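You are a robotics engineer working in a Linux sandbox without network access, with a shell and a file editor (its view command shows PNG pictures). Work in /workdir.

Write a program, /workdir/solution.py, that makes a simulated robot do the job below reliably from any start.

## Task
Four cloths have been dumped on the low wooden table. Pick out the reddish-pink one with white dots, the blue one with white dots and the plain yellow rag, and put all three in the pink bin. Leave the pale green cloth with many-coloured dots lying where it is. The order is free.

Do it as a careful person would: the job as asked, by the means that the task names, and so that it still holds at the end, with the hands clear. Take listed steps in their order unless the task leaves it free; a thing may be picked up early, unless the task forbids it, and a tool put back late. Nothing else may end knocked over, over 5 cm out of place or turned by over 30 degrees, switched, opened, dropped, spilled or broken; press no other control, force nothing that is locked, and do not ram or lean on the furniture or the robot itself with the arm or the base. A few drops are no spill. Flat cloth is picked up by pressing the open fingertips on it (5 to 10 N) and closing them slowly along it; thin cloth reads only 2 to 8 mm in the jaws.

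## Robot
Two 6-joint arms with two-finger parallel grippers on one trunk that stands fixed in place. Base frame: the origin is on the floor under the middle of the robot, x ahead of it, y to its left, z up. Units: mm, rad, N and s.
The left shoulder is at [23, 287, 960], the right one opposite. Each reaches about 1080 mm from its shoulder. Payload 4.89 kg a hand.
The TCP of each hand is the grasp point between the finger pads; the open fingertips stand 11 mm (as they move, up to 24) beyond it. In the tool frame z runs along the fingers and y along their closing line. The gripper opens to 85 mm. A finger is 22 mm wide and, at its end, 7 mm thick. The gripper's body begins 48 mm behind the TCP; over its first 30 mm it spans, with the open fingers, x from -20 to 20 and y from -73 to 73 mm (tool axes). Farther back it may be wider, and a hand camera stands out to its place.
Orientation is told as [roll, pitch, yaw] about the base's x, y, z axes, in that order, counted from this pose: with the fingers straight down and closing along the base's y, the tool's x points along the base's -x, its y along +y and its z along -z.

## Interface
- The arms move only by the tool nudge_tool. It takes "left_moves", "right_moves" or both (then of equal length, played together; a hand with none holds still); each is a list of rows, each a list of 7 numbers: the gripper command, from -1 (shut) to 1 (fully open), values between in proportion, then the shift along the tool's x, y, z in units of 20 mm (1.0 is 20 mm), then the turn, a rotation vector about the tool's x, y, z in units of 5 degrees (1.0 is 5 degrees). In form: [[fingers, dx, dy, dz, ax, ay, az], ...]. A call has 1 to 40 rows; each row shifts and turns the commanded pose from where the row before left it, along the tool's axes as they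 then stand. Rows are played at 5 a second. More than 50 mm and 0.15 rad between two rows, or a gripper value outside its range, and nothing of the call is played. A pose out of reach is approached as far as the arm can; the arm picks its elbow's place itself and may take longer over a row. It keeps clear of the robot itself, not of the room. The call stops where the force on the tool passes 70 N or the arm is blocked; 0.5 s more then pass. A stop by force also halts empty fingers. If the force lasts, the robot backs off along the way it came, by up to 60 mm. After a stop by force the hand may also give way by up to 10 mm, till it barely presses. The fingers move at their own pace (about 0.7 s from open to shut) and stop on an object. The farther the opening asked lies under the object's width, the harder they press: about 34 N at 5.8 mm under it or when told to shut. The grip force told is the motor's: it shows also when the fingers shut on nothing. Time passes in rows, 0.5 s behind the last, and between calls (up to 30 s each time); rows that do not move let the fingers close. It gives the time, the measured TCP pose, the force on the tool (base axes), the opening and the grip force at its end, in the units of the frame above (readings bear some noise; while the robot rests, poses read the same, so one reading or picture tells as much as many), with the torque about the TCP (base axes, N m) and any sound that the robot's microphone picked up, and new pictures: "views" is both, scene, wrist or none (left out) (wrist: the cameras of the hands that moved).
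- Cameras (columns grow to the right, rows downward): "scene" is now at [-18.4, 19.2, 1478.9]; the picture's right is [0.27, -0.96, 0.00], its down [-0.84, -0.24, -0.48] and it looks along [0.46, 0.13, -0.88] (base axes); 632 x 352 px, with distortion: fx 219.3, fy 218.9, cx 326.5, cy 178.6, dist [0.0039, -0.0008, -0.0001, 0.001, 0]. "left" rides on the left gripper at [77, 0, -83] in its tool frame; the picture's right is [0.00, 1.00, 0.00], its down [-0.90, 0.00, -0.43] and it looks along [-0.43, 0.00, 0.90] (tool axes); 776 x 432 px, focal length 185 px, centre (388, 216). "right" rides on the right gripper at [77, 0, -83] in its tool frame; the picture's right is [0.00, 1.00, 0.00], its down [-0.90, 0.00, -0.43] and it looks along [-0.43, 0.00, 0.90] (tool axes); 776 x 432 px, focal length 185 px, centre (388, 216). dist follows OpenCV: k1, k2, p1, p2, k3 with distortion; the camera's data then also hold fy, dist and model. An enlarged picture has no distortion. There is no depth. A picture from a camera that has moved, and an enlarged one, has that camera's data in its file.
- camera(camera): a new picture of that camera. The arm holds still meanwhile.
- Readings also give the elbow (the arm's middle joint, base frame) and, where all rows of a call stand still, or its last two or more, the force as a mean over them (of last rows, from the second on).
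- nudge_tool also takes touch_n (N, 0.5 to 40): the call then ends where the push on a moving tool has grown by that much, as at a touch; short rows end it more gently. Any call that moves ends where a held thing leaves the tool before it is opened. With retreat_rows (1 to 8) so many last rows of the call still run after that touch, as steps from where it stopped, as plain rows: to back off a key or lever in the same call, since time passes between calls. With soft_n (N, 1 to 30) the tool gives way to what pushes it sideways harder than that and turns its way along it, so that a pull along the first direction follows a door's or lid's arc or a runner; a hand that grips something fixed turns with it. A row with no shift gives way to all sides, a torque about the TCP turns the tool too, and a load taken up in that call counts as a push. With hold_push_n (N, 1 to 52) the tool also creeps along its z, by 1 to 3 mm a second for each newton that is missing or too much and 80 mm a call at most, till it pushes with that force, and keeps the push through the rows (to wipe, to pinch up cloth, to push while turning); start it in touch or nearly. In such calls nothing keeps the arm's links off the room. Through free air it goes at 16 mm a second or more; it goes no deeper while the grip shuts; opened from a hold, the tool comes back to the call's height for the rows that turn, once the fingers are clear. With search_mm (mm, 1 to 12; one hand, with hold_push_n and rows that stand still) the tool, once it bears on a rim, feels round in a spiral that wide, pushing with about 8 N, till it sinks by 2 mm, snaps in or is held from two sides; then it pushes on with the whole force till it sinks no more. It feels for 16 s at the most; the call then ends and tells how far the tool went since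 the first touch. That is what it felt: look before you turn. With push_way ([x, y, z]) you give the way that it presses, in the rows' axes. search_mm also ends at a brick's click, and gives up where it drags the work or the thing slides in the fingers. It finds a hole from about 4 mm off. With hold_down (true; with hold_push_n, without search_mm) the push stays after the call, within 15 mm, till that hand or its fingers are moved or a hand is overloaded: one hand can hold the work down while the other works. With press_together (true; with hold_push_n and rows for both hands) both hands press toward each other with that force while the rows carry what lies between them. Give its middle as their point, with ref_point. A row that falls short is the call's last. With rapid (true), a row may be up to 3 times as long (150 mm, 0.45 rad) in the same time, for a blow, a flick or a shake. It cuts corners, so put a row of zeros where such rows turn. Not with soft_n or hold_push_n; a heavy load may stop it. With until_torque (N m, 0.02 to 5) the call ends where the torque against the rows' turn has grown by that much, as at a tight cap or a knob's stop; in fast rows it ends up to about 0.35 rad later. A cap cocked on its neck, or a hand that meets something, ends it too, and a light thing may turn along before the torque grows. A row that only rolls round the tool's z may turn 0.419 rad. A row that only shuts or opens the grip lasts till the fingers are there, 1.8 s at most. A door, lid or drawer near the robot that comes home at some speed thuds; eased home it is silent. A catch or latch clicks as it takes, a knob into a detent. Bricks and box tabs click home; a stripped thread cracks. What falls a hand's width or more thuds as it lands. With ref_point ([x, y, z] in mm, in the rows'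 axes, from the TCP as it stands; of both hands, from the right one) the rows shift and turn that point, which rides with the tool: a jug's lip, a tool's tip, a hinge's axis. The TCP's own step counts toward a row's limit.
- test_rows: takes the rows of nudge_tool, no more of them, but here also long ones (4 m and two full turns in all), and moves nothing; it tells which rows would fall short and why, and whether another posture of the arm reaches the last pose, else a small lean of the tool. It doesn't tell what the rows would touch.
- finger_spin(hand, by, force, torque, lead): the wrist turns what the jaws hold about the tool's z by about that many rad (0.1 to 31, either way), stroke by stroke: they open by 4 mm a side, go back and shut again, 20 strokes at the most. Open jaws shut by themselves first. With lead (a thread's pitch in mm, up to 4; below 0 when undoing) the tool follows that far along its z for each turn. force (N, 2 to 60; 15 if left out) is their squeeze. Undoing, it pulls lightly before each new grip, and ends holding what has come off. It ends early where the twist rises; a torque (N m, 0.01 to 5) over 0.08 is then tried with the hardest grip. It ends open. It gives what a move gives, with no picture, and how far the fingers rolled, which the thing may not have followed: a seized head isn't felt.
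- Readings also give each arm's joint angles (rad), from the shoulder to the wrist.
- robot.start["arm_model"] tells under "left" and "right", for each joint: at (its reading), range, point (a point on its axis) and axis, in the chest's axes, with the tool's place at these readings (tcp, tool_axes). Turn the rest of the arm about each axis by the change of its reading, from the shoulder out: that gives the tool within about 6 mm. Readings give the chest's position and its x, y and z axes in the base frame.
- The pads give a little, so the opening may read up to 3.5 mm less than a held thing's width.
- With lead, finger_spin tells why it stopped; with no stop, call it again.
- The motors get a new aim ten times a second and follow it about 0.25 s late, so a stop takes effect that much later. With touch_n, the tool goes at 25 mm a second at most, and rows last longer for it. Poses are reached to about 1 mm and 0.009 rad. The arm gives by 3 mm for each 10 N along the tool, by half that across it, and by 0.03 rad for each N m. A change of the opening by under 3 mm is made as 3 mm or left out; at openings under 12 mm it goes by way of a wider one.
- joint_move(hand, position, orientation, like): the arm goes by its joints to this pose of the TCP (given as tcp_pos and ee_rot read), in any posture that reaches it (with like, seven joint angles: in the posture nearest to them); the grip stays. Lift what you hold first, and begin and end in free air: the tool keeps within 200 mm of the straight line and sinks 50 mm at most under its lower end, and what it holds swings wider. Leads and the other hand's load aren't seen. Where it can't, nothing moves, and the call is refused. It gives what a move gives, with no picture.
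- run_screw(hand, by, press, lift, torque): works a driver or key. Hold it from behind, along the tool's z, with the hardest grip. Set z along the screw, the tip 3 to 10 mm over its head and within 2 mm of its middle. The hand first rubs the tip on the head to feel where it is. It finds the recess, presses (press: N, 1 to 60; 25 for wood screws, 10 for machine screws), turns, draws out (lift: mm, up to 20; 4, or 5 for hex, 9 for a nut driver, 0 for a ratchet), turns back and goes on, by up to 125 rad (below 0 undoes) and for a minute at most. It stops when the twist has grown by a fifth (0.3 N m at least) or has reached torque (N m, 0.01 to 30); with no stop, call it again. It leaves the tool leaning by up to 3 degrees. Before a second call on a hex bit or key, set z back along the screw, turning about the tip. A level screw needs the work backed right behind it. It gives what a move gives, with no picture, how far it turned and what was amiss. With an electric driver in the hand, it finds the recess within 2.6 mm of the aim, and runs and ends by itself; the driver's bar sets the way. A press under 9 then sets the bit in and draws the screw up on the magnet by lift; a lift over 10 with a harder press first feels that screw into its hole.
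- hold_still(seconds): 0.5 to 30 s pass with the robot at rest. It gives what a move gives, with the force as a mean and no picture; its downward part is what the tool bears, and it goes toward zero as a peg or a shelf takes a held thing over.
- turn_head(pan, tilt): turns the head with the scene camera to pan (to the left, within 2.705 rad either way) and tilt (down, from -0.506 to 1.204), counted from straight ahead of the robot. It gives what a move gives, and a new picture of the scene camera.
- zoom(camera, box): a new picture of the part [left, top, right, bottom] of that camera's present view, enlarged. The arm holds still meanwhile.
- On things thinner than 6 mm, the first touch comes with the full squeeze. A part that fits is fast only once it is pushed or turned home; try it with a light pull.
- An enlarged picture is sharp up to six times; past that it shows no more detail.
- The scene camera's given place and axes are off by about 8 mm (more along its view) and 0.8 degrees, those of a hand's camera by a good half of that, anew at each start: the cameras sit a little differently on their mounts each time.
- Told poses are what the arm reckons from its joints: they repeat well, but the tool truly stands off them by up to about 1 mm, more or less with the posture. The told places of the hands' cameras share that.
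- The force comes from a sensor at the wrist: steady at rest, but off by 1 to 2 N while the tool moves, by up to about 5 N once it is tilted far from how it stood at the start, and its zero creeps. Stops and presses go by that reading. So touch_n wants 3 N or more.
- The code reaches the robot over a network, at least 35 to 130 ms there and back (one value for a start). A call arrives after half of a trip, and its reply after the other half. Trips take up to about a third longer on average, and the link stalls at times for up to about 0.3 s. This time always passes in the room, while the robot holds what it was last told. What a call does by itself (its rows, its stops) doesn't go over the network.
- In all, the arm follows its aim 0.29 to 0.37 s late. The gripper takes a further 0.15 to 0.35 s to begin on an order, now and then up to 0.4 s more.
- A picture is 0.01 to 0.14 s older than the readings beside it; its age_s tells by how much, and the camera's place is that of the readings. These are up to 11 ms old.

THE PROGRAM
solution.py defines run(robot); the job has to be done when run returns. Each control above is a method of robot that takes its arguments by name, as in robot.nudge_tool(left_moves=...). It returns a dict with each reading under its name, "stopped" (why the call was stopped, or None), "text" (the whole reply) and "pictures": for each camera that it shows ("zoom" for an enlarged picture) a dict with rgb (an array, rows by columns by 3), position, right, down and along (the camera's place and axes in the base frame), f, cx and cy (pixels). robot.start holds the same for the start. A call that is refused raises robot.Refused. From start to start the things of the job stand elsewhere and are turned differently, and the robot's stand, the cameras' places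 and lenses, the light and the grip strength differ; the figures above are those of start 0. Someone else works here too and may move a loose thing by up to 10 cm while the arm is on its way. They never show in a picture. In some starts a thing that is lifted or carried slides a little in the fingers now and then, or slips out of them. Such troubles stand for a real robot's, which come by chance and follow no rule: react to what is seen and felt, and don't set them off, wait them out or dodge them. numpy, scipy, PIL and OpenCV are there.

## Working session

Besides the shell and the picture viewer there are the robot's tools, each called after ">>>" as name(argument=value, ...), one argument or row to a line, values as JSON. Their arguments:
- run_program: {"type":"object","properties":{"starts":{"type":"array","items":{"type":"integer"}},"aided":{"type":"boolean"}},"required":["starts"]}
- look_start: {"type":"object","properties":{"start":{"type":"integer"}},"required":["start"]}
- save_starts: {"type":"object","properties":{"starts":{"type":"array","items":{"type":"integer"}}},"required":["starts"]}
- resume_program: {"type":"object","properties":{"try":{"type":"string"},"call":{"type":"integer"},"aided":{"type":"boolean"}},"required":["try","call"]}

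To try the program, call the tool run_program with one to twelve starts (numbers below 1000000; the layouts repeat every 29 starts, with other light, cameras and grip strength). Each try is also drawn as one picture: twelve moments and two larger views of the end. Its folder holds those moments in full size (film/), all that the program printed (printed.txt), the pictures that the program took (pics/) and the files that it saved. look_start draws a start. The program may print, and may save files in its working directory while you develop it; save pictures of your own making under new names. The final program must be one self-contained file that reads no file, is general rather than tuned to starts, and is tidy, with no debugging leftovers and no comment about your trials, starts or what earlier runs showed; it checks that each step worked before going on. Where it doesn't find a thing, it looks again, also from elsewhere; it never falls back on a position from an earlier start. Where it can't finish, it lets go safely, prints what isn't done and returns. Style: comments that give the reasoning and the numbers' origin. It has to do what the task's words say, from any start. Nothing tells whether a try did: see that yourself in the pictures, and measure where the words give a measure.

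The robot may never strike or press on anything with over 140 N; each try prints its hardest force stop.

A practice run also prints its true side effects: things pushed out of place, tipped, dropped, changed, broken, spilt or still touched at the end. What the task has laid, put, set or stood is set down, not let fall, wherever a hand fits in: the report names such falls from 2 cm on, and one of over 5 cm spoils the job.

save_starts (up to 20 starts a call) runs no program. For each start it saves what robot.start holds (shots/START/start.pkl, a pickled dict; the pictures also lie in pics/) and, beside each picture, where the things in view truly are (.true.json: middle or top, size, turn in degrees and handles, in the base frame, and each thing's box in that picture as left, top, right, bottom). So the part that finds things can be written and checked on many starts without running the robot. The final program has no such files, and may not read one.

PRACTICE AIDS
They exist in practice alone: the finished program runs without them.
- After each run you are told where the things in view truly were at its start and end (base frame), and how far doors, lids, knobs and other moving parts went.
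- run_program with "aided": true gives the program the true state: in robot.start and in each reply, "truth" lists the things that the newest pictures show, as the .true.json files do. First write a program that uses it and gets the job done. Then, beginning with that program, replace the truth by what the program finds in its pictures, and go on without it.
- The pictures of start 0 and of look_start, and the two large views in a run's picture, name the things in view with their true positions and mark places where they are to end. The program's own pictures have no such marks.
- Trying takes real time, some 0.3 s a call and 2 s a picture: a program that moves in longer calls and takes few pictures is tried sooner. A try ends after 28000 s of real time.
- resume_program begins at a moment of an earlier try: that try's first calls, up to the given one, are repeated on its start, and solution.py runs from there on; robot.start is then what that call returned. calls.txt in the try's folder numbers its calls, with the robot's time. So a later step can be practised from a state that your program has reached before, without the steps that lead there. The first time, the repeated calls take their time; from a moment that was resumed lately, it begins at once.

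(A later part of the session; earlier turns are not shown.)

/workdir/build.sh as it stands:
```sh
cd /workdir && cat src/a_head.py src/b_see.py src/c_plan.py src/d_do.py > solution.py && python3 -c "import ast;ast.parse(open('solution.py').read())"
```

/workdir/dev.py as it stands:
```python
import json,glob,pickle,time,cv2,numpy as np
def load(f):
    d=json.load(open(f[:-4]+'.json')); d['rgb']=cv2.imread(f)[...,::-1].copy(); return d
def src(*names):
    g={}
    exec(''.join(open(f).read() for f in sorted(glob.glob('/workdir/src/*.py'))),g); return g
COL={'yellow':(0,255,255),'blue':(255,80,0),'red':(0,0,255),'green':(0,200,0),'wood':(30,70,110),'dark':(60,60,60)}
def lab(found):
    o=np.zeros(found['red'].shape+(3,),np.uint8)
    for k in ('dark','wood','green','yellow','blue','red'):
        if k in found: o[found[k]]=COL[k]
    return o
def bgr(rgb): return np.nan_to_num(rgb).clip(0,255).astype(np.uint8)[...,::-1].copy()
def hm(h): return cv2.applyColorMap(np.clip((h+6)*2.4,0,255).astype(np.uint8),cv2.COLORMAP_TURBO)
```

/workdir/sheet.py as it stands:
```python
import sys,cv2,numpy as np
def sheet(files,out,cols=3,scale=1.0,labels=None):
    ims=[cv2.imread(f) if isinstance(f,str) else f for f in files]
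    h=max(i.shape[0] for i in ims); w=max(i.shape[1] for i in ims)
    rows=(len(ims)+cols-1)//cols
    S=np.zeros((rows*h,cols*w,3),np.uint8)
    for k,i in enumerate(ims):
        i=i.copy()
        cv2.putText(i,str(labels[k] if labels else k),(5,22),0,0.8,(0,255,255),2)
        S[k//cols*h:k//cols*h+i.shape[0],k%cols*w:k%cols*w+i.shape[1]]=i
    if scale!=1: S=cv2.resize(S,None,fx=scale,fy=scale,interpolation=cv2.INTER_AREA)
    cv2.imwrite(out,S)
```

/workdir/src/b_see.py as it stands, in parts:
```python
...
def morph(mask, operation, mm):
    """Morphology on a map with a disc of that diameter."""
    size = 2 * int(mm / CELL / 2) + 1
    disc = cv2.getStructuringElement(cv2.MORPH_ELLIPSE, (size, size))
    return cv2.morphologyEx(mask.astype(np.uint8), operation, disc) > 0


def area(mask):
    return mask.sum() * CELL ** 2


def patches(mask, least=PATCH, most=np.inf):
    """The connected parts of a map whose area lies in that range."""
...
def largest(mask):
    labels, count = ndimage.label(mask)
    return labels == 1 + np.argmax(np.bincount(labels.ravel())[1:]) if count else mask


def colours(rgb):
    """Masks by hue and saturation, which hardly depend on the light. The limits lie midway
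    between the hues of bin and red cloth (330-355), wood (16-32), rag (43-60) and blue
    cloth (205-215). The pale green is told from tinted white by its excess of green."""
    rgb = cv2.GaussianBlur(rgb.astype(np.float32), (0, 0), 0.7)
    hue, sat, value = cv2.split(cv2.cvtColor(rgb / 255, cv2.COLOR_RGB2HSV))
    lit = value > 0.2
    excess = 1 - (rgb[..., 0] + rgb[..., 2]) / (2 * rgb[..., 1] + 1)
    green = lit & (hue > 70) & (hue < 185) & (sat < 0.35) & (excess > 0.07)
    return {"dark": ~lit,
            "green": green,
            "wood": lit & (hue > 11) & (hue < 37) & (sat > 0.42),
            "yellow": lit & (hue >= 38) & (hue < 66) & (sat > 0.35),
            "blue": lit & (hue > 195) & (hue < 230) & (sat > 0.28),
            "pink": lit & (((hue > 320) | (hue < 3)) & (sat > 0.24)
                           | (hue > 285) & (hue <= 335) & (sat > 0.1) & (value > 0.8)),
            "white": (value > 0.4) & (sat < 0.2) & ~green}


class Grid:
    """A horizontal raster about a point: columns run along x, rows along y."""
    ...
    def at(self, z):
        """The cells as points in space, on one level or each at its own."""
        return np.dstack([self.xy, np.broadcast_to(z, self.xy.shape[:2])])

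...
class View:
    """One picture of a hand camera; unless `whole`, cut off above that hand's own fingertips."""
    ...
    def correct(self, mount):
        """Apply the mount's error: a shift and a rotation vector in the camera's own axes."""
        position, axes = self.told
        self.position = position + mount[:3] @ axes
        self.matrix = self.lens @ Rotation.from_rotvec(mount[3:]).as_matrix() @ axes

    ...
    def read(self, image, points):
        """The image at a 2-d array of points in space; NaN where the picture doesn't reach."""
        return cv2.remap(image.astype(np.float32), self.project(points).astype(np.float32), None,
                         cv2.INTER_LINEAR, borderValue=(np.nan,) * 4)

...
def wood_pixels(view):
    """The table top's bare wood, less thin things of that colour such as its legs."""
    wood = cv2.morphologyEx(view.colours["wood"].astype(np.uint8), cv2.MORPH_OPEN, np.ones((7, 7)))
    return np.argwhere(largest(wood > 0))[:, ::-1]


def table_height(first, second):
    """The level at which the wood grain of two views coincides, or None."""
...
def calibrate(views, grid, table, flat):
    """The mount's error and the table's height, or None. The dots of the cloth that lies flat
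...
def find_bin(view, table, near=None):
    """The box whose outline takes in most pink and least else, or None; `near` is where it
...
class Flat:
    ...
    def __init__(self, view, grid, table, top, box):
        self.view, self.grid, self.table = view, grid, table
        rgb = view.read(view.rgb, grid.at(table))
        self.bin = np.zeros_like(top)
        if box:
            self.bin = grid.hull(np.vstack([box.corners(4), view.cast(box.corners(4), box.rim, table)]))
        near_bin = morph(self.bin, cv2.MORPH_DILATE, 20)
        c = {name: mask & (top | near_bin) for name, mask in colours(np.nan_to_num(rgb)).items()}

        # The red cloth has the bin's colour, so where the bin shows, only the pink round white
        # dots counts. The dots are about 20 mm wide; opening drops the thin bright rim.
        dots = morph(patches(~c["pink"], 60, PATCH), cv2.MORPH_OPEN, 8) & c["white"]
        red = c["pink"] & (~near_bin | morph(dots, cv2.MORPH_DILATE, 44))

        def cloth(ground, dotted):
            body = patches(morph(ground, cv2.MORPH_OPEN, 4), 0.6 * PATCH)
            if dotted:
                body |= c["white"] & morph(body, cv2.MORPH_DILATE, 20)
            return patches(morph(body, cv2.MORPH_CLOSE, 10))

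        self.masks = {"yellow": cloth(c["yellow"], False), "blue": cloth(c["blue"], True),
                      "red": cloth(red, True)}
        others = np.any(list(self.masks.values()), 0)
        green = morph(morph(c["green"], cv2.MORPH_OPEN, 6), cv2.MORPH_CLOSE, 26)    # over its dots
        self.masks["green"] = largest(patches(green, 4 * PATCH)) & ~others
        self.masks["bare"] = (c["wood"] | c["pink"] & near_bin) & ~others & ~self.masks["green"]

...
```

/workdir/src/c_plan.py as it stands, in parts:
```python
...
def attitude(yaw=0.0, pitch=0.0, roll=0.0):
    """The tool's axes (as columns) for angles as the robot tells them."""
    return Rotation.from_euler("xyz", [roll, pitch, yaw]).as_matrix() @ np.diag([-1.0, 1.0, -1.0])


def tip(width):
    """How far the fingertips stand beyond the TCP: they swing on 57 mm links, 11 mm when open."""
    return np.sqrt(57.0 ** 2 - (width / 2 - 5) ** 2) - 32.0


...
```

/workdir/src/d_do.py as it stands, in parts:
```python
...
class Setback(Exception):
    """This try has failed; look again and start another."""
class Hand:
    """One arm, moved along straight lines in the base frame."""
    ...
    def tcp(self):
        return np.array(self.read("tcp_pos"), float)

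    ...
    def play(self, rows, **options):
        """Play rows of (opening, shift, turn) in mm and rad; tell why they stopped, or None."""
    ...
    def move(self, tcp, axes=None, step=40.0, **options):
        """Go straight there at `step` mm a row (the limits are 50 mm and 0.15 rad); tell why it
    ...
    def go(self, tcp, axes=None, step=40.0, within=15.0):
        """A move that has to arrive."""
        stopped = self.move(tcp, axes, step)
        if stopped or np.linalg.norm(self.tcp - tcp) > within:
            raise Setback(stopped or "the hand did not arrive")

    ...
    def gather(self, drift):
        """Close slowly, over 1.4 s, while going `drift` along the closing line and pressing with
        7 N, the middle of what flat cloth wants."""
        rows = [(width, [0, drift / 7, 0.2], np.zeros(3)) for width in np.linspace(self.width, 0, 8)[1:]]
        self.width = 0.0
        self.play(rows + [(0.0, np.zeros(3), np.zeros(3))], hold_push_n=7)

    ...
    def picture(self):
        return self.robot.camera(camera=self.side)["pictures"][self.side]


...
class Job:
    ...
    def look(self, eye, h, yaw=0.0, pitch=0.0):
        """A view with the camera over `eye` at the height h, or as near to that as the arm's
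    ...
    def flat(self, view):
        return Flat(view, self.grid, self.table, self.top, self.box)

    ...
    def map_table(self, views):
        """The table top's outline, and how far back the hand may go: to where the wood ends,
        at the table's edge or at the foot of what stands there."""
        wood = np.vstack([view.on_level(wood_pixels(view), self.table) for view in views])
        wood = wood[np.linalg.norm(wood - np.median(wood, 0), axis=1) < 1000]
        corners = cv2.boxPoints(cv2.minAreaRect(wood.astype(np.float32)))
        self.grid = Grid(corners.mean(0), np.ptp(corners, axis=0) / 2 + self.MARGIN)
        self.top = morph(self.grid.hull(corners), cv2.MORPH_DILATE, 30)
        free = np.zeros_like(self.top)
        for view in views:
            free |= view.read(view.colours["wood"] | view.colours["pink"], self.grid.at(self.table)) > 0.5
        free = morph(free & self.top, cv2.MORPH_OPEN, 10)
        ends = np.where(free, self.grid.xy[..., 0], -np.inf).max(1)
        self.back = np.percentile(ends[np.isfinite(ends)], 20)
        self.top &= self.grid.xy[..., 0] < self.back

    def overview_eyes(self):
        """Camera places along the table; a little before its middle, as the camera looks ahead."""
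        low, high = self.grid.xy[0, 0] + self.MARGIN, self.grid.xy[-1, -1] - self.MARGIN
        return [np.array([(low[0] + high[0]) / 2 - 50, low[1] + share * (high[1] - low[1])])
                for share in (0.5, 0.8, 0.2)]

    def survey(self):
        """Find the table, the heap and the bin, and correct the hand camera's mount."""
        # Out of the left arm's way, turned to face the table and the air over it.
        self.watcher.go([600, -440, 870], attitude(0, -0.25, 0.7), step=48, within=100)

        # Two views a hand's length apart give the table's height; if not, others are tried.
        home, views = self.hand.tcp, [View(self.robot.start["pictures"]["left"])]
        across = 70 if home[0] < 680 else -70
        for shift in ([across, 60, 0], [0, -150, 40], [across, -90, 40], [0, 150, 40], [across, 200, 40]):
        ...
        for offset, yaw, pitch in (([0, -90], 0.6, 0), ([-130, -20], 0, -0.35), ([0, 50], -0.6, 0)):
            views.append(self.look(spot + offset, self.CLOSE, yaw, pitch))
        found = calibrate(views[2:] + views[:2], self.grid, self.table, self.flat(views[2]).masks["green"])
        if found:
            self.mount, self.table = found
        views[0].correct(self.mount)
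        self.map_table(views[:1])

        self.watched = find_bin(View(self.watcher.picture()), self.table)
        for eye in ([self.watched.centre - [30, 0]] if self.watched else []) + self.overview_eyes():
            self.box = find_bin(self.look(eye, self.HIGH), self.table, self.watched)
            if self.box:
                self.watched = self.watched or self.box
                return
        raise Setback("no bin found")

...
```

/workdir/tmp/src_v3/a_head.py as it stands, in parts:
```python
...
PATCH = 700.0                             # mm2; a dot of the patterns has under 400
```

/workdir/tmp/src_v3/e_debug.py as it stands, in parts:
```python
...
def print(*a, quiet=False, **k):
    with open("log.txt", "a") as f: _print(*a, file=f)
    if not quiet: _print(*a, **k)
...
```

```bash
cd /workdir && cat > t13.py <<'E'
# light statistics on the table, per start and hand camera
from dev import *
from sheet import sheet
import os,sys
G=src(); globals().update(G)
rows=[];ims={}
for d in sorted(os.listdir('shots'),key=int):
    st=pickle.load(open(f'shots/{d}/start.pkl','rb'))
    T={}
    for c in ('scene','left','right'):
        t=json.load(open(f'shots/{d}/pics/000_{c}.true.json'))
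        for o in (t if isinstance(t,list) else t['things']): T[o['name']]=o
    if d=='0': print({k:list(v) for k,v in T.items()})
    rag=T.get('cleaning rag')
    m=np.array(rag['middle'][:2]) if rag else np.array([719,402.])
    off=m-[719,402]
    grid=Grid([740+off[0],180+off[1]],[230,520])
    for c in ('left','right'):
        v=View(st['pictures'][c]); rgb=v.read(v.rgb,grid.at(455)); ok=np.isfinite(rgb[...,0]); col=colours(np.nan_to_num(rgb))
        away=np.linalg.norm(grid.xy-m-[0,30],axis=2)>230
        a=lambda k:area(morph(col[k]&away,cv2.MORPH_OPEN,4))
        w=col['wood']; hsv=cv2.cvtColor(np.nan_to_num(rgb)/255,cv2.COLOR_RGB2HSV)
        rows.append((int(d),c,a('white'),a('yellow'),a('green'),a('blue'),*np.round(np.median(hsv[w],0),2),area(w)/max(area(ok),1),*st[c+'_tcp_pos'],area(ok)/area(ok|~ok)))
        ims[int(d),c]=bgr(rgb).transpose(1,0,2).copy()
N='white yellow green blue hue sat val woodshare x y z seen'.split()
pick=[]
for c in ('left','right'):
    R=[r for r in rows if r[1]==c]
    for i,n in enumerate(N):
        s=sorted(R,key=lambda r:r[2+i]); f=lambda r:f'{r[0]}:{r[2+i]:.4g}'
        print(c,n,'low',[f(r) for r in s[:4]] if i>3 else '','high',[f(r) for r in s[-5:]])
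        if c=='left' and n in ('white','yellow','hue','sat','val'):
            pick+=[(r[0],c) for r in (s[-4:] if i<4 else s[:2]+s[-2:])]
pick=list(dict.fromkeys(pick))
sheet([ims[k] for k in pick],'v/a.jpg',4,0.75,[k[0] for k in pick])
E
python3 t13.py
```

```text
{'cotton square': ['name', 'centre', 'corners', 'top_z', 'own_corners', 'lies_open', 'box'], 'keep bin': ['name', 'centre', 'size', 'yaw', 'tilt', 'foot_top_z', 'box'], 'cleaning rag': ['name', 'centre', 'corners', 'top_z', 'own_corners', 'lies_open', 'box'], 'framed picture': ['name', 'centre', 'size', 'yaw', 'tilt', 'foot_top_z', 'box']}Traceback (most recent call last):
  File "/workdir/t13.py", line 15, in <module>
    m=np.array(rag['middle'][:2]) if rag else np.array([719,402.])
               ~~~^^^^^^^^^^
KeyError: 'middle'
```

View /workdir/v/a.jpg

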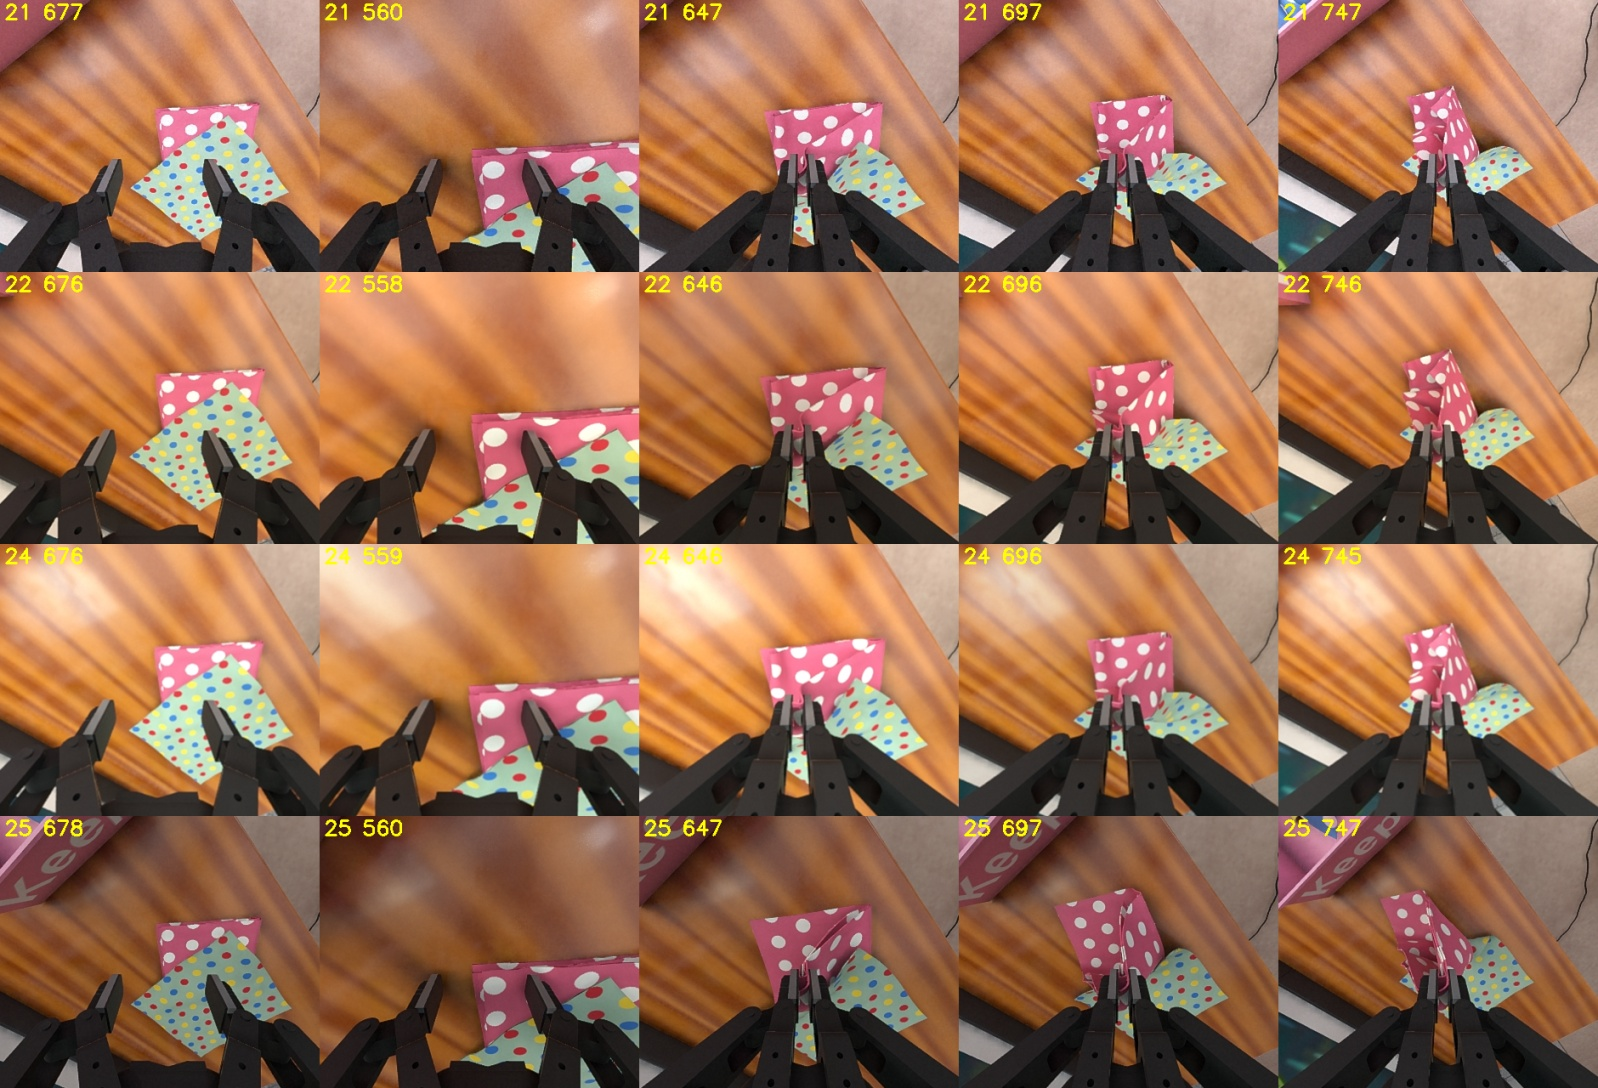

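```bash
cd /workdir && sed -i "s/rag\['middle'\]/rag['centre']/; /if d=='0'/d" t13.py && python3 t13.py
```

```text
left white low  high ['141:4.529e+04', '12:4.545e+04', '135:4.642e+04', '7:5.068e+04', '26:6.872e+04']
left yellow low  high ['175:0', '176:0', '177:0', '178:0', '26:72']
left green low  high ['176:0', '177:0', '178:0', '148:36', '118:84']
left blue low  high ['174:0', '175:0', '176:0', '177:0', '178:0']
left hue low ['11:21.81', '15:22.11', '100:22.12', '118:22.27'] high ['7:26.09', '166:26.17', '146:26.85', '135:27.46', '178:28.18']
left sat low ['156:0.53', '127:0.55', '139:0.55', '131:0.56'] high ['161:0.68', '172:0.68', '0:0.69', '4:0.69', '174:0.69']
left val low ['116:0.56', '162:0.57', '9:0.58', '18:0.58'] high ['148:0.85', '7:0.88', '150:0.88', '110:0.89', '153:0.94']
left woodshare low ['12:0.3191', '131:0.3326', '106:0.334', '7:0.3384'] high ['136:0.5626', '5:0.566', '127:0.5729', '134:0.5822', '18:0.5874']
left x low ['142:466', '26:481', '128:515.6', '157:519.2'] high ['135:751.4', '150:754.9', '120:755.8', '116:763', '18:770.6']
left y low ['163:60.4', '105:66.1', '174:95.9', '0:105.4'] high ['129:422.7', '118:442', '12:453.8', '158:467.6', '13:494.2']
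left z low ['142:766.6', '122:766.8', '133:766.9', '174:767.9'] high ['6:868.7', '14:869.3', '153:872.2', '151:872.5', '135:873']
left seen low ['142:0.2261', '26:0.4087', '176:0.4217', '128:0.4478'] high ['149:1', '166:1', '167:1', '170:1', '172:1']
right white low  high ['129:3.793e+04', '141:3.855e+04', '26:4.499e+04', '106:5.168e+04', '132:6.53e+04']
right yellow low  high ['175:0', '176:0', '177:0', '178:0', '132:3.166e+04']
right green low  high ['174:0', '175:0', '176:0', '177:0', '178:0']
right blue low  high ['174:0', '175:0', '176:0', '177:0', '178:0']
right hue low ['19:22.24', '120:22.5', '100:22.56', '134:22.64'] high ['1:26.41', '26:26.44', '121:26.59', '9:27.47', '132:28.29']
right sat low ['132:0.53', '129:0.58', '103:0.6', '125:0.6'] high ['170:0.7', '8:0.71', '134:0.72', '112:0.73', '126:0.73']
right val low ['8:0.53', '175:0.54', '143:0.56', '142:0.57'] high ['176:0.84', '106:0.88', '158:0.9', '17:0.91', '132:1']
right woodshare low ['132:0.1658', '104:0.2881', '146:0.31', '160:0.3277'] high ['171:0.6109', '153:0.6175', '110:0.635', '147:0.6432', '8:0.659']
right x low ['18:491.3', '6:510.9', '116:511.7', '110:517.3'] high ['178:723.5', '117:725.9', '19:739.9', '131:748.6', '157:758']
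right y low ['0:-496.7', '165:-441.6', '105:-428.1', '163:-423'] high ['129:-90.1', '26:-73.5', '171:-71.2', '12:-67.3', '113:-56']
right z low ['160:767', '103:767.8', '104:767.8', '114:768.9'] high ['163:871.3', '127:872.6', '173:873', '6:873.7', '4:874.8']
right seen low ['171:0.4331', '147:0.436', '160:0.4443', '110:0.4652'] high ['156:0.9406', '141:0.9444', '17:0.9474', '117:0.9478', '127:0.9838']
```

```bash
cd /workdir && python3 - <<'E'
from sheet import sheet
import cv2
K=[(132,'right'),(106,'right'),(17,'right'),(153,'left'),(135,'left'),(178,'left'),(142,'left'),(156,'left'),(116,'left')]
sheet([cv2.imread(f'shots/{s}/pics/000_{c}.png')[60:340,60:716] for s,c in K],'v/a.jpg',3,0.78,[f'{s} {c}' for s,c in K])
E
```

```text
(no output)
```

View /workdir/v/a.jpg

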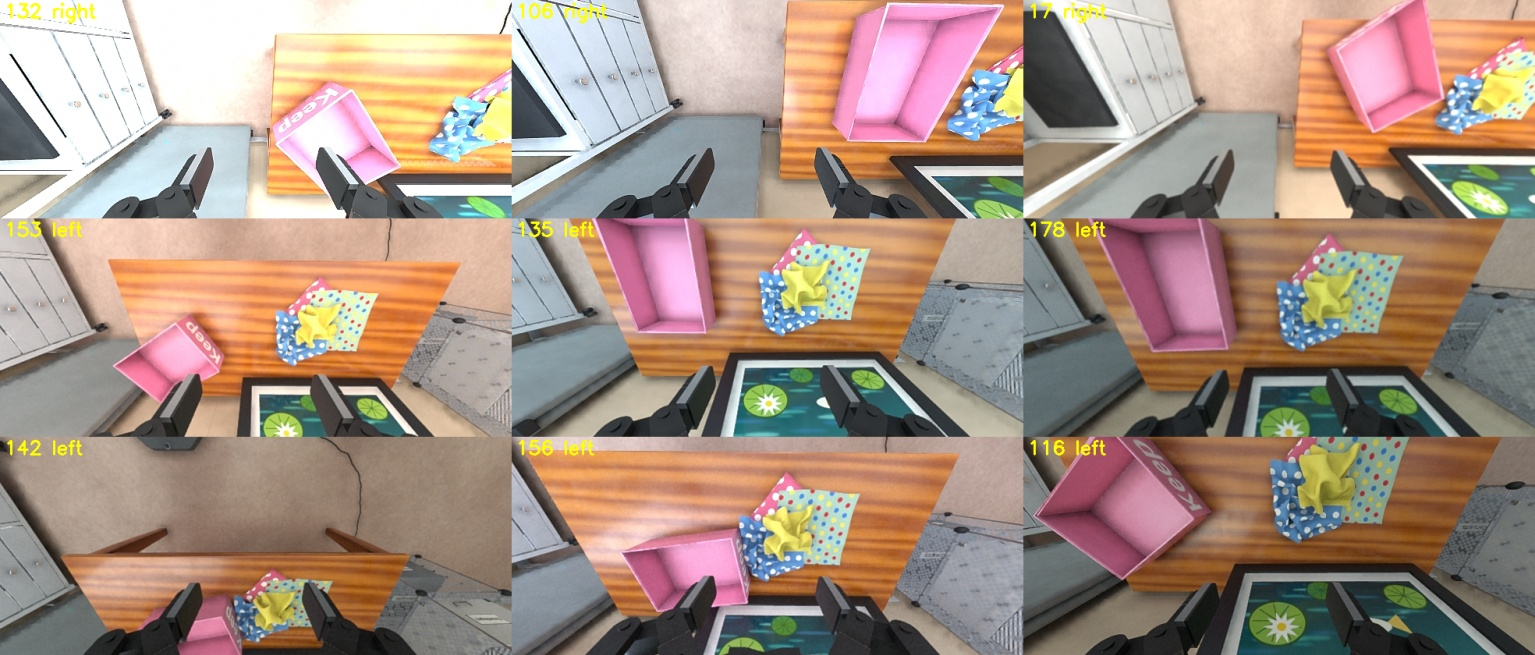

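```bash
cd /workdir && cat > t14.py <<'E'
from dev import *
from sheet import sheet
G=src(); globals().update(G)
def paint(rgb):
    c=colours(rgb); o=np.zeros(rgb.shape,np.uint8)
    for k,v in dict(wood=(30,70,110),green=(0,200,0),yellow=(0,255,255),blue=(255,80,0),pink=(200,0,255),white=(255,255,255),dark=(60,60,60)).items(): o[c[k]]=v
    return o
if __name__=='__main__':
    ims=[]
    for s,c,g in ((132,'right',1),(132,'left',1),(153,'left',1.15),(153,'left',1.3)):
        rgb=np.clip(load(f'shots/{s}/pics/000_{c}.png')['rgb']*float(g),0,255).astype(np.uint8)[60:330]
        ims+=[bgr(rgb),paint(rgb)]
    sheet(ims,'v/a.jpg',2,1.0)
    rgb=load('shots/132/pics/000_right.png')['rgb']; hsv=cv2.cvtColor(cv2.GaussianBlur(rgb.astype(np.float32),(0,0),.7)/255,cv2.COLOR_RGB2HSV)
    w=hsv[110:160,420:640].reshape(-1,3); print(np.percentile(w,[1,10,50,90,99,99.9],0).round(2))
    w=hsv[190:230,685:712].reshape(-1,3); print(np.percentile(w,[1,10,50,90,99],0).round(2))
E
python3 t14.py
```

```text
[[24.86  0.17  0.99]
 [27.44  0.21  0.99]
 [44.96  0.29  1.  ]
 [59.97  0.43  1.  ]
 [60.38  0.47  1.  ]
 [60.68  0.51  1.  ]]
[[57.79  0.21  0.38]
 [59.81  0.32  1.  ]
 [60.    0.41  1.  ]
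 [60.2   0.49  1.  ]
 [97.17  0.57  1.  ]]
```

View /workdir/v/a.jpg

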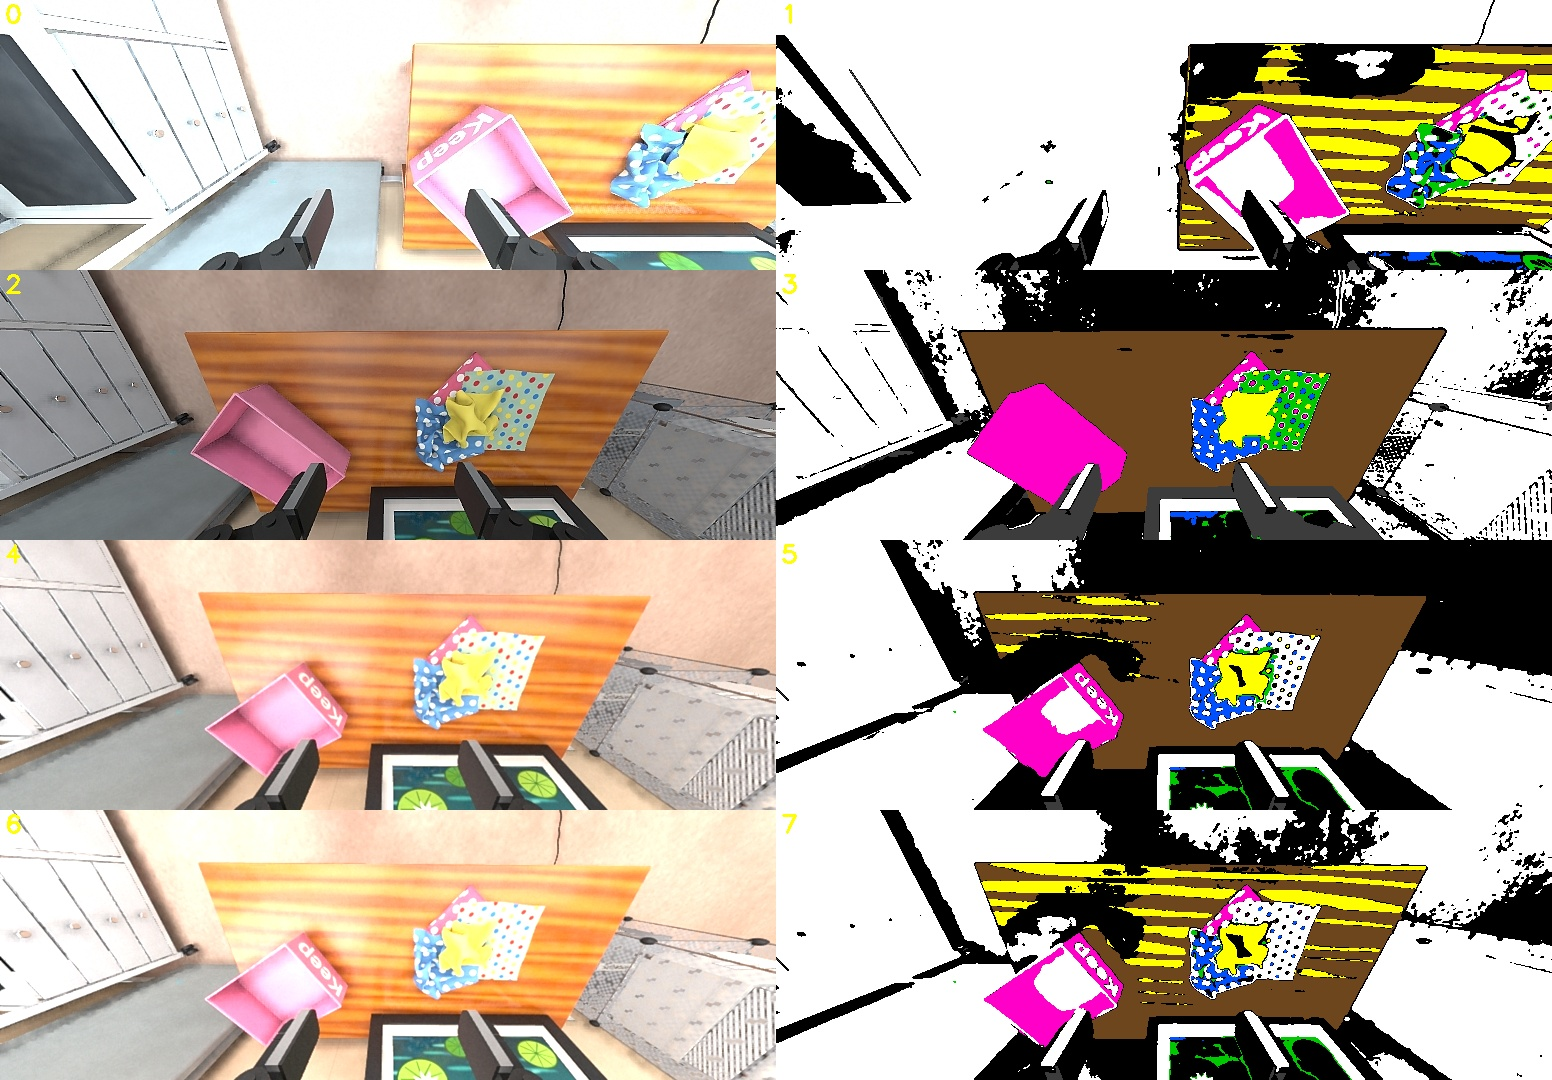

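```bash
cd /workdir && cat > t15.py <<'E'
from dev import *
import os
G=src(); globals().update(G)
for r in ('014_start24','014_start25','013_start7','014_start26'):
    out=[]
    for f in sorted(glob.glob(f'runs/{r}/pics/*left.png'))[:22]:
        v=View(load(f)); g=v.colours['green']
        out.append(f"{int(np.median(v.rgb[...,1][g])) if g.sum()>300 else 0}/{int(load(f)['rgb'].mean())}")
    print(r,' '.join(out))
rows=[]
for d in sorted(os.listdir('shots'),key=int):
    st=pickle.load(open(f'shots/{d}/start.pkl','rb'))
    for c in ('left','right'):
        t=json.load(open(f'shots/{d}/pics/000_{c}.true.json')); t=t if isinstance(t,list) else t['things']
        rag=[o for o in t if o['name']=='cleaning rag']
        if not rag: continue
        grid=Grid(np.array(rag[0]['centre'][:2])+[0,150],[90,28]); v=View(st['pictures'][c]); rgb=v.read(v.rgb,grid.at(456))
        if np.isfinite(rgb).mean()<0.95: continue
        rgb=np.nan_to_num(rgb); col=colours(rgb); pale=col['green']|col['white']
        if pale.sum()>100: rows.append((d,c,round(col['green'].sum()/pale.sum(),2),np.median(rgb[pale],0).round().tolist()))
L=[r for r in rows if r[1]=='left']
print(len(L),sorted(L,key=lambda r:r[2])[:6]); print(sorted(L,key=lambda r:-r[3][1])[:8]); print(np.percentile([r[3][1] for r in L],[0,10,50,90,100]))
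E
python3 t15.py
```

```text
014_start24 237/148 228/138 225/133 229/131 227/130 222/123 238/153 231/137 217/123 221/123 233/135 207/125 206/132 214/131 225/139 216/129 235/149 218/128 241/134 228/122 221/124 217/125
014_start25 179/106 156/92 169/100 174/100 157/89 186/102 178/109 160/94 185/109 159/92 167/98 151/86 160/96 167/98 167/99 157/92 184/111 164/96 176/100 174/96 157/88 159/95
013_start7 252/155 215/128 241/143 247/144 213/121 240/132 223/140 233/139 226/129 232/132 219/127 222/129 231/140 235/147 236/141 234/133 237/135 240/139 223/132 208/127 213/129 226/138
014_start26 232/145 224/140 215/132 219/129 218/137
86 [('11', 'left', np.float64(0.85), [159.0, 171.0, 148.0]), ('15', 'left', np.float64(0.85), [174.0, 201.0, 186.0]), ('139', 'left', np.float64(0.86), [137.0, 172.0, 164.0]), ('172', 'left', np.float64(0.87), [177.0, 194.0, 165.0]), ('16', 'left', np.float64(0.88), [141.0, 155.0, 130.0]), ('103', 'left', np.float64(0.88), [174.0, 208.0, 197.0])]
[('7', 'left', np.float64(0.9), [216.0, 253.0, 228.0]), ('150', 'left', np.float64(0.91), [213.0, 253.0, 232.0]), ('153', 'left', np.float64(0.91), [225.0, 249.0, 213.0]), ('106', 'left', np.float64(0.92), [209.0, 244.0, 220.0]), ('148', 'left', np.float64(0.95), [209.0, 244.0, 211.0]), ('110', 'left', np.float64(0.93), [209.0, 239.0, 210.0]), ('135', 'left', np.float64(0.91), [190.0, 236.0, 216.0]), ('146', 'left', np.float64(0.95), [194.0, 232.0, 200.0])]
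[150.  166.5 197.5 229.  253. ]
```

```bash
cd /workdir && cat > t16.py <<'E'
import glob,cv2,numpy as np
allr=[]
for r in sorted(glob.glob('runs/01[1-4]*')):
    fs=sorted(glob.glob(r+'/pics/*right.png'))[1:]
    if len(fs)<8: continue
    m=np.array([cv2.imread(f)[:250,:300].mean() for f in fs]); q=m/np.median(m)
    allr+=[(x,f) for x,f in zip(q,fs)]
    if r.startswith('runs/014'): print(r[5:],int(np.median(m)),q.std().round(3),q.min().round(2),q.max().round(2))
allr.sort(); print(len(allr),[(round(x,2),f[5:]) for x,f in allr[:3]+allr[-5:]])
E
python3 t16.py; cat shots/132/pics/000_right.json
```

```text
014_start1041 148 0.043 0.89 1.07
014_start20 158 0.051 0.91 1.12
014_start21 145 0.048 0.87 1.1
014_start22 146 0.047 0.95 1.18
014_start23 132 0.039 0.92 1.1
014_start24 171 0.042 0.88 1.09
014_start25 119 0.047 0.89 1.11
014_start27 131 0.054 0.92 1.09
014_start28 115 0.042 0.93 1.09
1454 [(np.float64(0.86), '011_start6/pics/049_right.png'), (np.float64(0.87), '011_start5/pics/097_right.png'), (np.float64(0.87), '014_start21/pics/142_right.png'), (np.float64(1.12), '011_start6/pics/090_right.png'), (np.float64(1.12), '013_start1/pics/014_right.png'), (np.float64(1.13), '011_start6/pics/129_right.png'), (np.float64(1.14), '012_start6/pics/129_right.png'), (np.float64(1.18), '014_start22/pics/099_right.png')]
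{"position": [562.7, -294.1, 852.5], "right": [0.0015, 1.0, -0.0004], "down": [0.9025, -0.0011, 0.4307], "along": [0.4307, -0.001, -0.9025], "f": 184.8, "cx": 388.0, "cy": 216.0, "age_s": 0.03}
```

```bash
cd /workdir && cat > t17.py <<'E'
from dev import *
import os
G=src(); globals().update(G)
R=[];W=[]
for d in sorted(os.listdir('shots'),key=int):
    st=pickle.load(open(f'shots/{d}/start.pkl','rb')); rgb=st['pictures']['left']['rgb'][:245]
    c=colours(rgb); y=cv2.erode(largest(c['yellow']).astype(np.uint8),np.ones((5,5)))>0; w=largest(c['wood'])
    if y.sum()<300: continue
    gain=253/np.percentile(rgb[w][:,0],50)     # half of the wood clipped
    hsv=cv2.cvtColor(cv2.GaussianBlur(np.clip(rgb*gain*1.1,0,255).astype(np.float32),(0,0),.7)/255,cv2.COLOR_RGB2HSV)
    br=hsv[...,2]>0.98
    if (y&br).sum()>20: R.append(np.percentile(hsv[y&br][:,0],2))
    W.append(np.percentile(hsv[w&br&(hsv[...,1]>0.35)][:,0],[95,99.5]))
print('rag 2%',np.percentile(R,[0,5,50]).round(1),'wood 95/99.5%',np.percentile(W,[50,95,100],0).round(1).T)
E
python3 t17.py; sed -n '/def map_table/,/def bin_moved/p' src/d_do.py | head -5 >/dev/null
```

```text
rag 2% [46.7 50.2 55.7] wood 95/99.5% [[41.5 48.3 50.6]
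 [45.4 56.9 59.9]]
```

```bash
cd /workdir && python3 - <<'E'
def edit(p,pairs):
    s=open(p).read()
    for a,b in pairs:
        assert s.count(a)==1,(a,s.count(a)); s=s.replace(a,b)
    open(p,'w').write(s)
edit('src/b_see.py',[
('''    cloth (205-215). The pale green is told from tinted white by its excess of green."""
''','''    cloth (205-215); where the red channel clips, wood and rag both gain about 10 in hue.
    The pale green is told from tinted white by its excess of green."""
'''),
('''    return {"dark": ~lit,
''','''    orange = hue < np.where(value > 0.98, 48, 37.5)
    return {"dark": ~lit,
'''),
('''lit & (hue > 11) & (hue < 37) & (sat > 0.42)''','''lit & (hue > 11) & orange & (sat > 0.42)'''),
('''lit & (hue >= 38) & (hue < 66) & (sat > 0.35)''','''lit & ~orange & (hue < 66) & (sat > 0.35)'''),
('''    """The table top's bare wood, less thin things of that colour such as its legs."""
    wood = cv2.morphologyEx(view.colours["wood"].astype(np.uint8), cv2.MORPH_OPEN, np.ones((7, 7)))
    return np.argwhere(largest(wood > 0))[:, ::-1]
''','''    """The table top's bare wood on all sides of the bin, less thin things of that colour
    such as the table's legs."""
    wood, pink = view.colours["wood"], view.colours["pink"]
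    top = cv2.morphologyEx((wood | ndimage.binary_dilation(pink, iterations=3)).astype(np.uint8),
                           cv2.MORPH_OPEN, np.ones((7, 7)))
    return np.argwhere(largest(top > 0) & wood)[:, ::-1]
'''),
('''        green = morph(morph(c["green"], cv2.MORPH_OPEN, 6), cv2.MORPH_CLOSE, 26)    # over its dots
''','''        # A bright picture burns the pale green out to white. Its blue and red dots, under
        # 70 mm apart, then tell it from glare on the wood.
        burnt = c["white"] & morph(patches(c["blue"] | c["pink"], 30, PATCH), cv2.MORPH_DILATE, 70)
        green = c["green"] | burnt if area(burnt) > area(c["green"]) else c["green"]
        green = morph(morph(green, cv2.MORPH_OPEN, 6), cv2.MORPH_CLOSE, 26)    # over its dots
'''),
])
s=open('src/d_do.py').read()
a=s.index('    def survey(self):'); b=s.index('        self.watched = find_bin(View(self.watcher.picture()), self.table)')
s=s[:a]+'''    def find_table(self):
        """Two views 90 mm apart give the table's height; if not, others are tried. They are taken
        from before the left shoulder, at the height at which the hands rest."""
        views = []
        for place in ([630, 220], [700, 280], [630, 400], [700, 100], [560, 160]):
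            self.hand.go([*place, 870], attitude(), step=48, within=100)
            views.append(self.view())
            self.table = table_height(*views[-2:]) if len(views) > 1 else None
            if self.table:
                return views[-2:]
        raise Setback("no table found")

    def survey(self):
        """Find the table, the heap and the bin, and correct the hand camera's mount."""
        # Out of the left arm's way, turned to face the table and the air over it.
        self.watcher.go([600, -440, 870], attitude(0, -0.25, 0.7), step=48, within=100)
        views = self.find_table()
        self.map_table(views)
        for eye in self.overview_eyes():
            views.append(self.look(eye, self.HIGH))
            self.map_table(views)
            green = self.flat(views[-1]).masks["green"]
            if green.any():
                break
        else:
            raise Setback("the green cloth is not to be seen")
        spot, middle = self.grid.xy[green].mean(0), self.overview_eyes()[0]
        # A little toward the table's middle: the rag hides less of the green cloth's side from there.
        self.heap = np.array([middle[0], spot[1] + np.clip(middle[1] - spot[1], -80, 80)])
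        views = [views[-1], self.look(self.heap, self.HIGH)]
        self.map_table(views)

        # The wrist's turn shows the mount's error across the tool, its tilt the error along it.
        for offset, yaw, pitch in (([0, -90], 0.6, 0), ([-130, -20], 0, -0.35), ([0, 50], -0.6, 0)):
            views.append(self.look(spot + offset, self.CLOSE, yaw, pitch))
        found = calibrate(views[3:] + views[1:3], self.grid, self.table, self.flat(views[3]).masks["green"])
        if found:
            self.mount, self.table = found
        for view in views:
            view.correct(self.mount)
        self.map_table(views)

'''+s[b:]
s=s.replace('''        # A little toward the table's middle: the rag hides less of the green cloth's side from there.
''','''        # The place to look at the heap from: toward the table's middle, to take in more of it.
''')
s=s.replace('''        at the table's edge or at the foot of what stands there."""
''','''        at the table's edge or at the foot of what stands there. Glare hides some wood in every
        view but moves with the camera, so the views are united."""
''')
open('src/d_do.py','w').write(s)
E
sh build.sh; ls tmp/*.py; cat > t18.py <<'E'
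# green detection, old against new, on recorded pictures at several gains
from dev import *
import os
def L(d):
    g={}; exec(''.join(open(f).read() for f in sorted(glob.glob(d+'/*.py'))),g); return g
A,B=L('tmp/src_v3'),L('src')
import random; random.seed(1)
fs=[f for f in sorted(glob.glob('runs/01[134]*/pics/*left.png')) if 'start26' not in f]
fs=[f for f in fs if json.load(open(f[:-4]+'.json'))['position'][2]>750 and json.load(open(f[:-4]+'.json'))['position'][1]>200 and '000_' not in f]
random.shuffle(fs); bad=[];res={1.15:[],1.3:[]}; ims=[]
for f in fs[:260]:
    p=load(f); grid=B['Grid']([740,420],[260,300]); top=(grid.xy[...,0]<925)&(grid.xy[...,0]>540)
    a=A['Flat'](A['View'](p),grid,455,top,None); b=B['Flat'](B['View'](p),grid,455,top,None)
    d={k:int((a.masks[k]^b.masks[k]).sum()*4) for k in ('green','yellow','red','blue')}
    if max(d.values())>300: bad.append((f[5:],d))
    ga=a.masks['green']
    if ga.sum()<2000: continue
    lvl=np.median(p['rgb'][:245][...,1][A['View'](p).colours['green']])
    for g in res:
        q=dict(p,rgb=np.clip(p['rgb']*(g*250/lvl),0,255).astype(np.uint8))
        o=[G['Flat'](G['View'](q),grid,455,top,None) for G in (A,B)]
        res[g].append([(x.masks['green']&ga).sum()/(x.masks['green']|ga).sum() for x in o]+[(x.masks['yellow']&~a.masks['yellow']).sum()*4 for x in o])
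print(len(bad),bad[:8])
for g in res: print(g,np.percentile(res[g],[5,25,50,90],0).round(2).T.tolist())
E
python3 t18.py
```

```text
tmp/e_debug.py
tmp/final_v1.py
tmp/sab.py
tmp/x1.pyTraceback (most recent call last):
  File "/workdir/t18.py", line 18, in <module>
    lvl=np.median(p['rgb'][:245][...,1][A['View'](p).colours['green']])
                  ~~~~~~~~~~~~~~~~~~~~~^^^^^^^^^^^^^^^^^^^^^^^^^^^^^^^
IndexError: boolean index did not match indexed array along axis 0; size of axis is 245 but size of corresponding boolean axis is 247
```

```bash
cd /workdir && sed -i "s/p\['rgb'\]\[:245\]/A['View'](p).rgb/" t18.py && python3 t18.py; cat tmp/x1.py; grep -n "" runs/014_start21/calls.txt | sed -n '100,125p' | cut -d: -f2 | tr '\n' ';'
```

```text
0 []
1.15 [[0.0, 0.0, 0.06, 0.24], [0.91, 0.93, 0.95, 0.96], [0.0, 4.0, 804.0, 9102.0], [0.0, 0.0, 4.0, 36.0]]
1.3 [[0.0, 0.0, 0.0, 0.0], [0.73, 0.81, 0.88, 0.95], [5123.4, 10889.0, 15948.0, 30045.6], [0.0, 0.0, 12.0, 6292.8]]

def run(robot):
    h=Hand(robot,'left'); h.width=0.0
    h.set_jaws(60); h.go(h.tcp+[0,0,150])
    print(h.reply['time_s']); h.set_jaws(0.0); print(h.reply['text'])
    for k in range(3):
        h.go(h.tcp+[0,0,20]); print(h.read('grip_width'),h.read('finger_force'))
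100 114.1 s nudge_tool;101 114.1 s camera;102 115.6 s nudge_tool;103 115.7 s camera;104 116.8 s nudge_tool;105 116.8 s camera;106 116.9 s camera;107 119.8 s nudge_tool;108 119.9 s camera;109 120.1 s camera;110 126.1 s nudge_tool;111 126.2 s camera;112 128.5 s nudge_tool;113 130.6 s nudge_tool;114 132.5 s nudge_tool;115 132.6 s camera;116 134.3 s nudge_tool;117 134.4 s camera;118 136.1 s nudge_tool;119 136.2 s camera;120 137.7 s nudge_tool;121 137.8 s camera;122 137.9 s zoom;123 139.6 s nudge_tool;124 139.7 s camera;125 139.8 s zoom;
```

```bash
cd /workdir && cat > exp.sh <<'E'
# exp.sh FILE: solution.py = library + experiment
cd /workdir && cat src/a_head.py src/b_see.py src/c_plan.py src/d_do.py $1 > solution.py
E
cat > tmp/x2.py <<'E'

def run(robot):
    h=Hand(robot,'left'); h.width=82.0
    red=min((o for o in robot.start['truth'] if o['name']=='cotton square'),key=lambda o:-o['centre'][1])
    c=np.array(red['own_corners']); print(c); xy=c[:,:2].mean(0)+[0,DEPTH]
    h.go([*xy,595],attitude(-np.pi/2))
    h.move([*xy,455+tip(82)-12],step=5,touch_n=4); print('touch',h.tcp[2]-tip(82)-455); h.picture()
    h.gather(0); print(h.tcp,h.read('grip_width'),h.read('finger_force'))
    low=h.tcp
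    h.move(low+[0,0,25],step=10)
    for r in (80,130,180):
        h.go(low+[0,0,r],step=11); h.picture()
    h.go([*low[:2],745],step=20); h.picture()
    h.go([*low[:2],835],step=20); h.picture(); print(h.read('grip_width'))
DEPTH=22
E
sh exp.sh tmp/x2.py
```

```text
(no output)
```

>>> resume_program(
  try="014_start21",
  call=109,
  aided=true,
)

```text
start 21: the program ran to its end; ended at 144 s after 15 calls; force stops 0; side effects: fabric is still touched; picture: runs/019_start21/film.png
truly, at the start (base frame, mm): cotton square middle [620.0, 350.0, 458.0], its own corners [[629.0, 242.0, 456.0], [634.0, 247.0, 458.0], [630.0, 249.0, 459.0], [625.0, 249.0, 462.0]], 27% lying open; keep bin middle [638.0, -17.0, 505.0], turned -105.0 degrees; cotton square middle [724.0, 310.0, 471.0], its own corners [[624.0, 410.0, 461.0], [624.0, 214.0, 456.0], [817.0, 290.0, 456.0], [792.0, 415.0, 456.0]], 42% lying open; cleaning rag middle [669.0, 352.0, 491.0], its own corners [[594.0, 426.0, 468.0], [618.0, 290.0, 460.0], [733.0, 290.0, 491.0], [733.0, 432.0, 457.0]], 46% lying open; framed picture middle [981.0, 385.0, 872.0], turned -90.0 degrees; painting cloth middle [668.0, 428.0, 458.0], its own corners [[783.0, 538.0, 456.0], [565.0, 543.0, 456.0], [558.0, 324.0, 462.0], [775.0, 318.0, 456.0]], 100% lying open
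truly, at the end (base frame, mm): cotton square middle [632.0, 291.0, 670.0], its own corners [[647.0, 206.0, 566.0], [650.0, 204.0, 560.0], [630.0, 257.0, 817.0], [631.0, 265.0, 826.0]], 11% lying open; keep bin middle [638.0, -17.0, 505.0], turned -105.0 degrees; cotton square middle [627.0, 6.0, 489.0], its own corners [[604.0, 66.0, 462.0], [628.0, -71.0, 466.0], [699.0, -49.0, 464.0], [689.0, -6.0, 488.0]], 19% lying open; cleaning rag middle [652.0, -9.0, 467.0], its own corners [[640.0, 9.0, 459.0], [560.0, 2.0, 459.0], [636.0, -95.0, 459.0], [725.0, 52.0, 462.0]], 40% lying open; framed picture middle [981.0, 385.0, 872.0], turned -90.0 degrees; painting cloth middle [670.0, 423.0, 456.0], its own corners [[780.0, 538.0, 456.0], [563.0, 536.0, 456.0], [564.0, 316.0, 457.0], [781.0, 318.0, 456.0]], 100% lying open
[[629. 242. 456.]
 [634. 247. 458.]
 [630. 249. 459.]
 [625. 249. 461.]]
touch 0.20724041203129673
[630.4 268.1 472.3] 66.9 1.0
2.5
```

```bash
cd /workdir && cat > tmp/x2.py <<'E'

def run(robot):
    h=Hand(robot,'left'); h.width=82.0
    def show(t): print(t,h.reply['time_s'],h.tcp,'h',round(h.tcp[2]-455-tip(h.read('grip_width')),1),'w',h.read('grip_width'),h.read('finger_force'),'F',h.read('wrist_force'),h.reply['stopped'])
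    red=min((o for o in robot.start['truth'] if o['name']=='cotton square'),key=lambda o:-o['centre'][1])
    c=np.array(red['own_corners']); xy=c[:,:2].mean(0)+[0,DEPTH]
    h.go([*xy,595],attitude(-np.pi/2))
    h.move([*xy,455+tip(82)-12],step=5,touch_n=4); show('touch')
    h.gather(0); show('gather'); print([l for l in h.reply['text'].split('\n') if not l.startswith(('left','right','chest','head'))])
    for k in range(3):
        if h.read('grip_width')<12: break
        h.play([(0.,np.zeros(3),np.zeros(3))]*5,hold_push_n=7); show('more')
    h.picture()
    low=h.tcp
    h.move(low+[0,0,25],step=10); show('up')
    h.go(low+[0,0,180],step=11)
    h.go([*low[:2],835],step=20); h.picture(); show('end')
DEPTH=22
E
sh exp.sh tmp/x2.py
```

```text
(no output)
```

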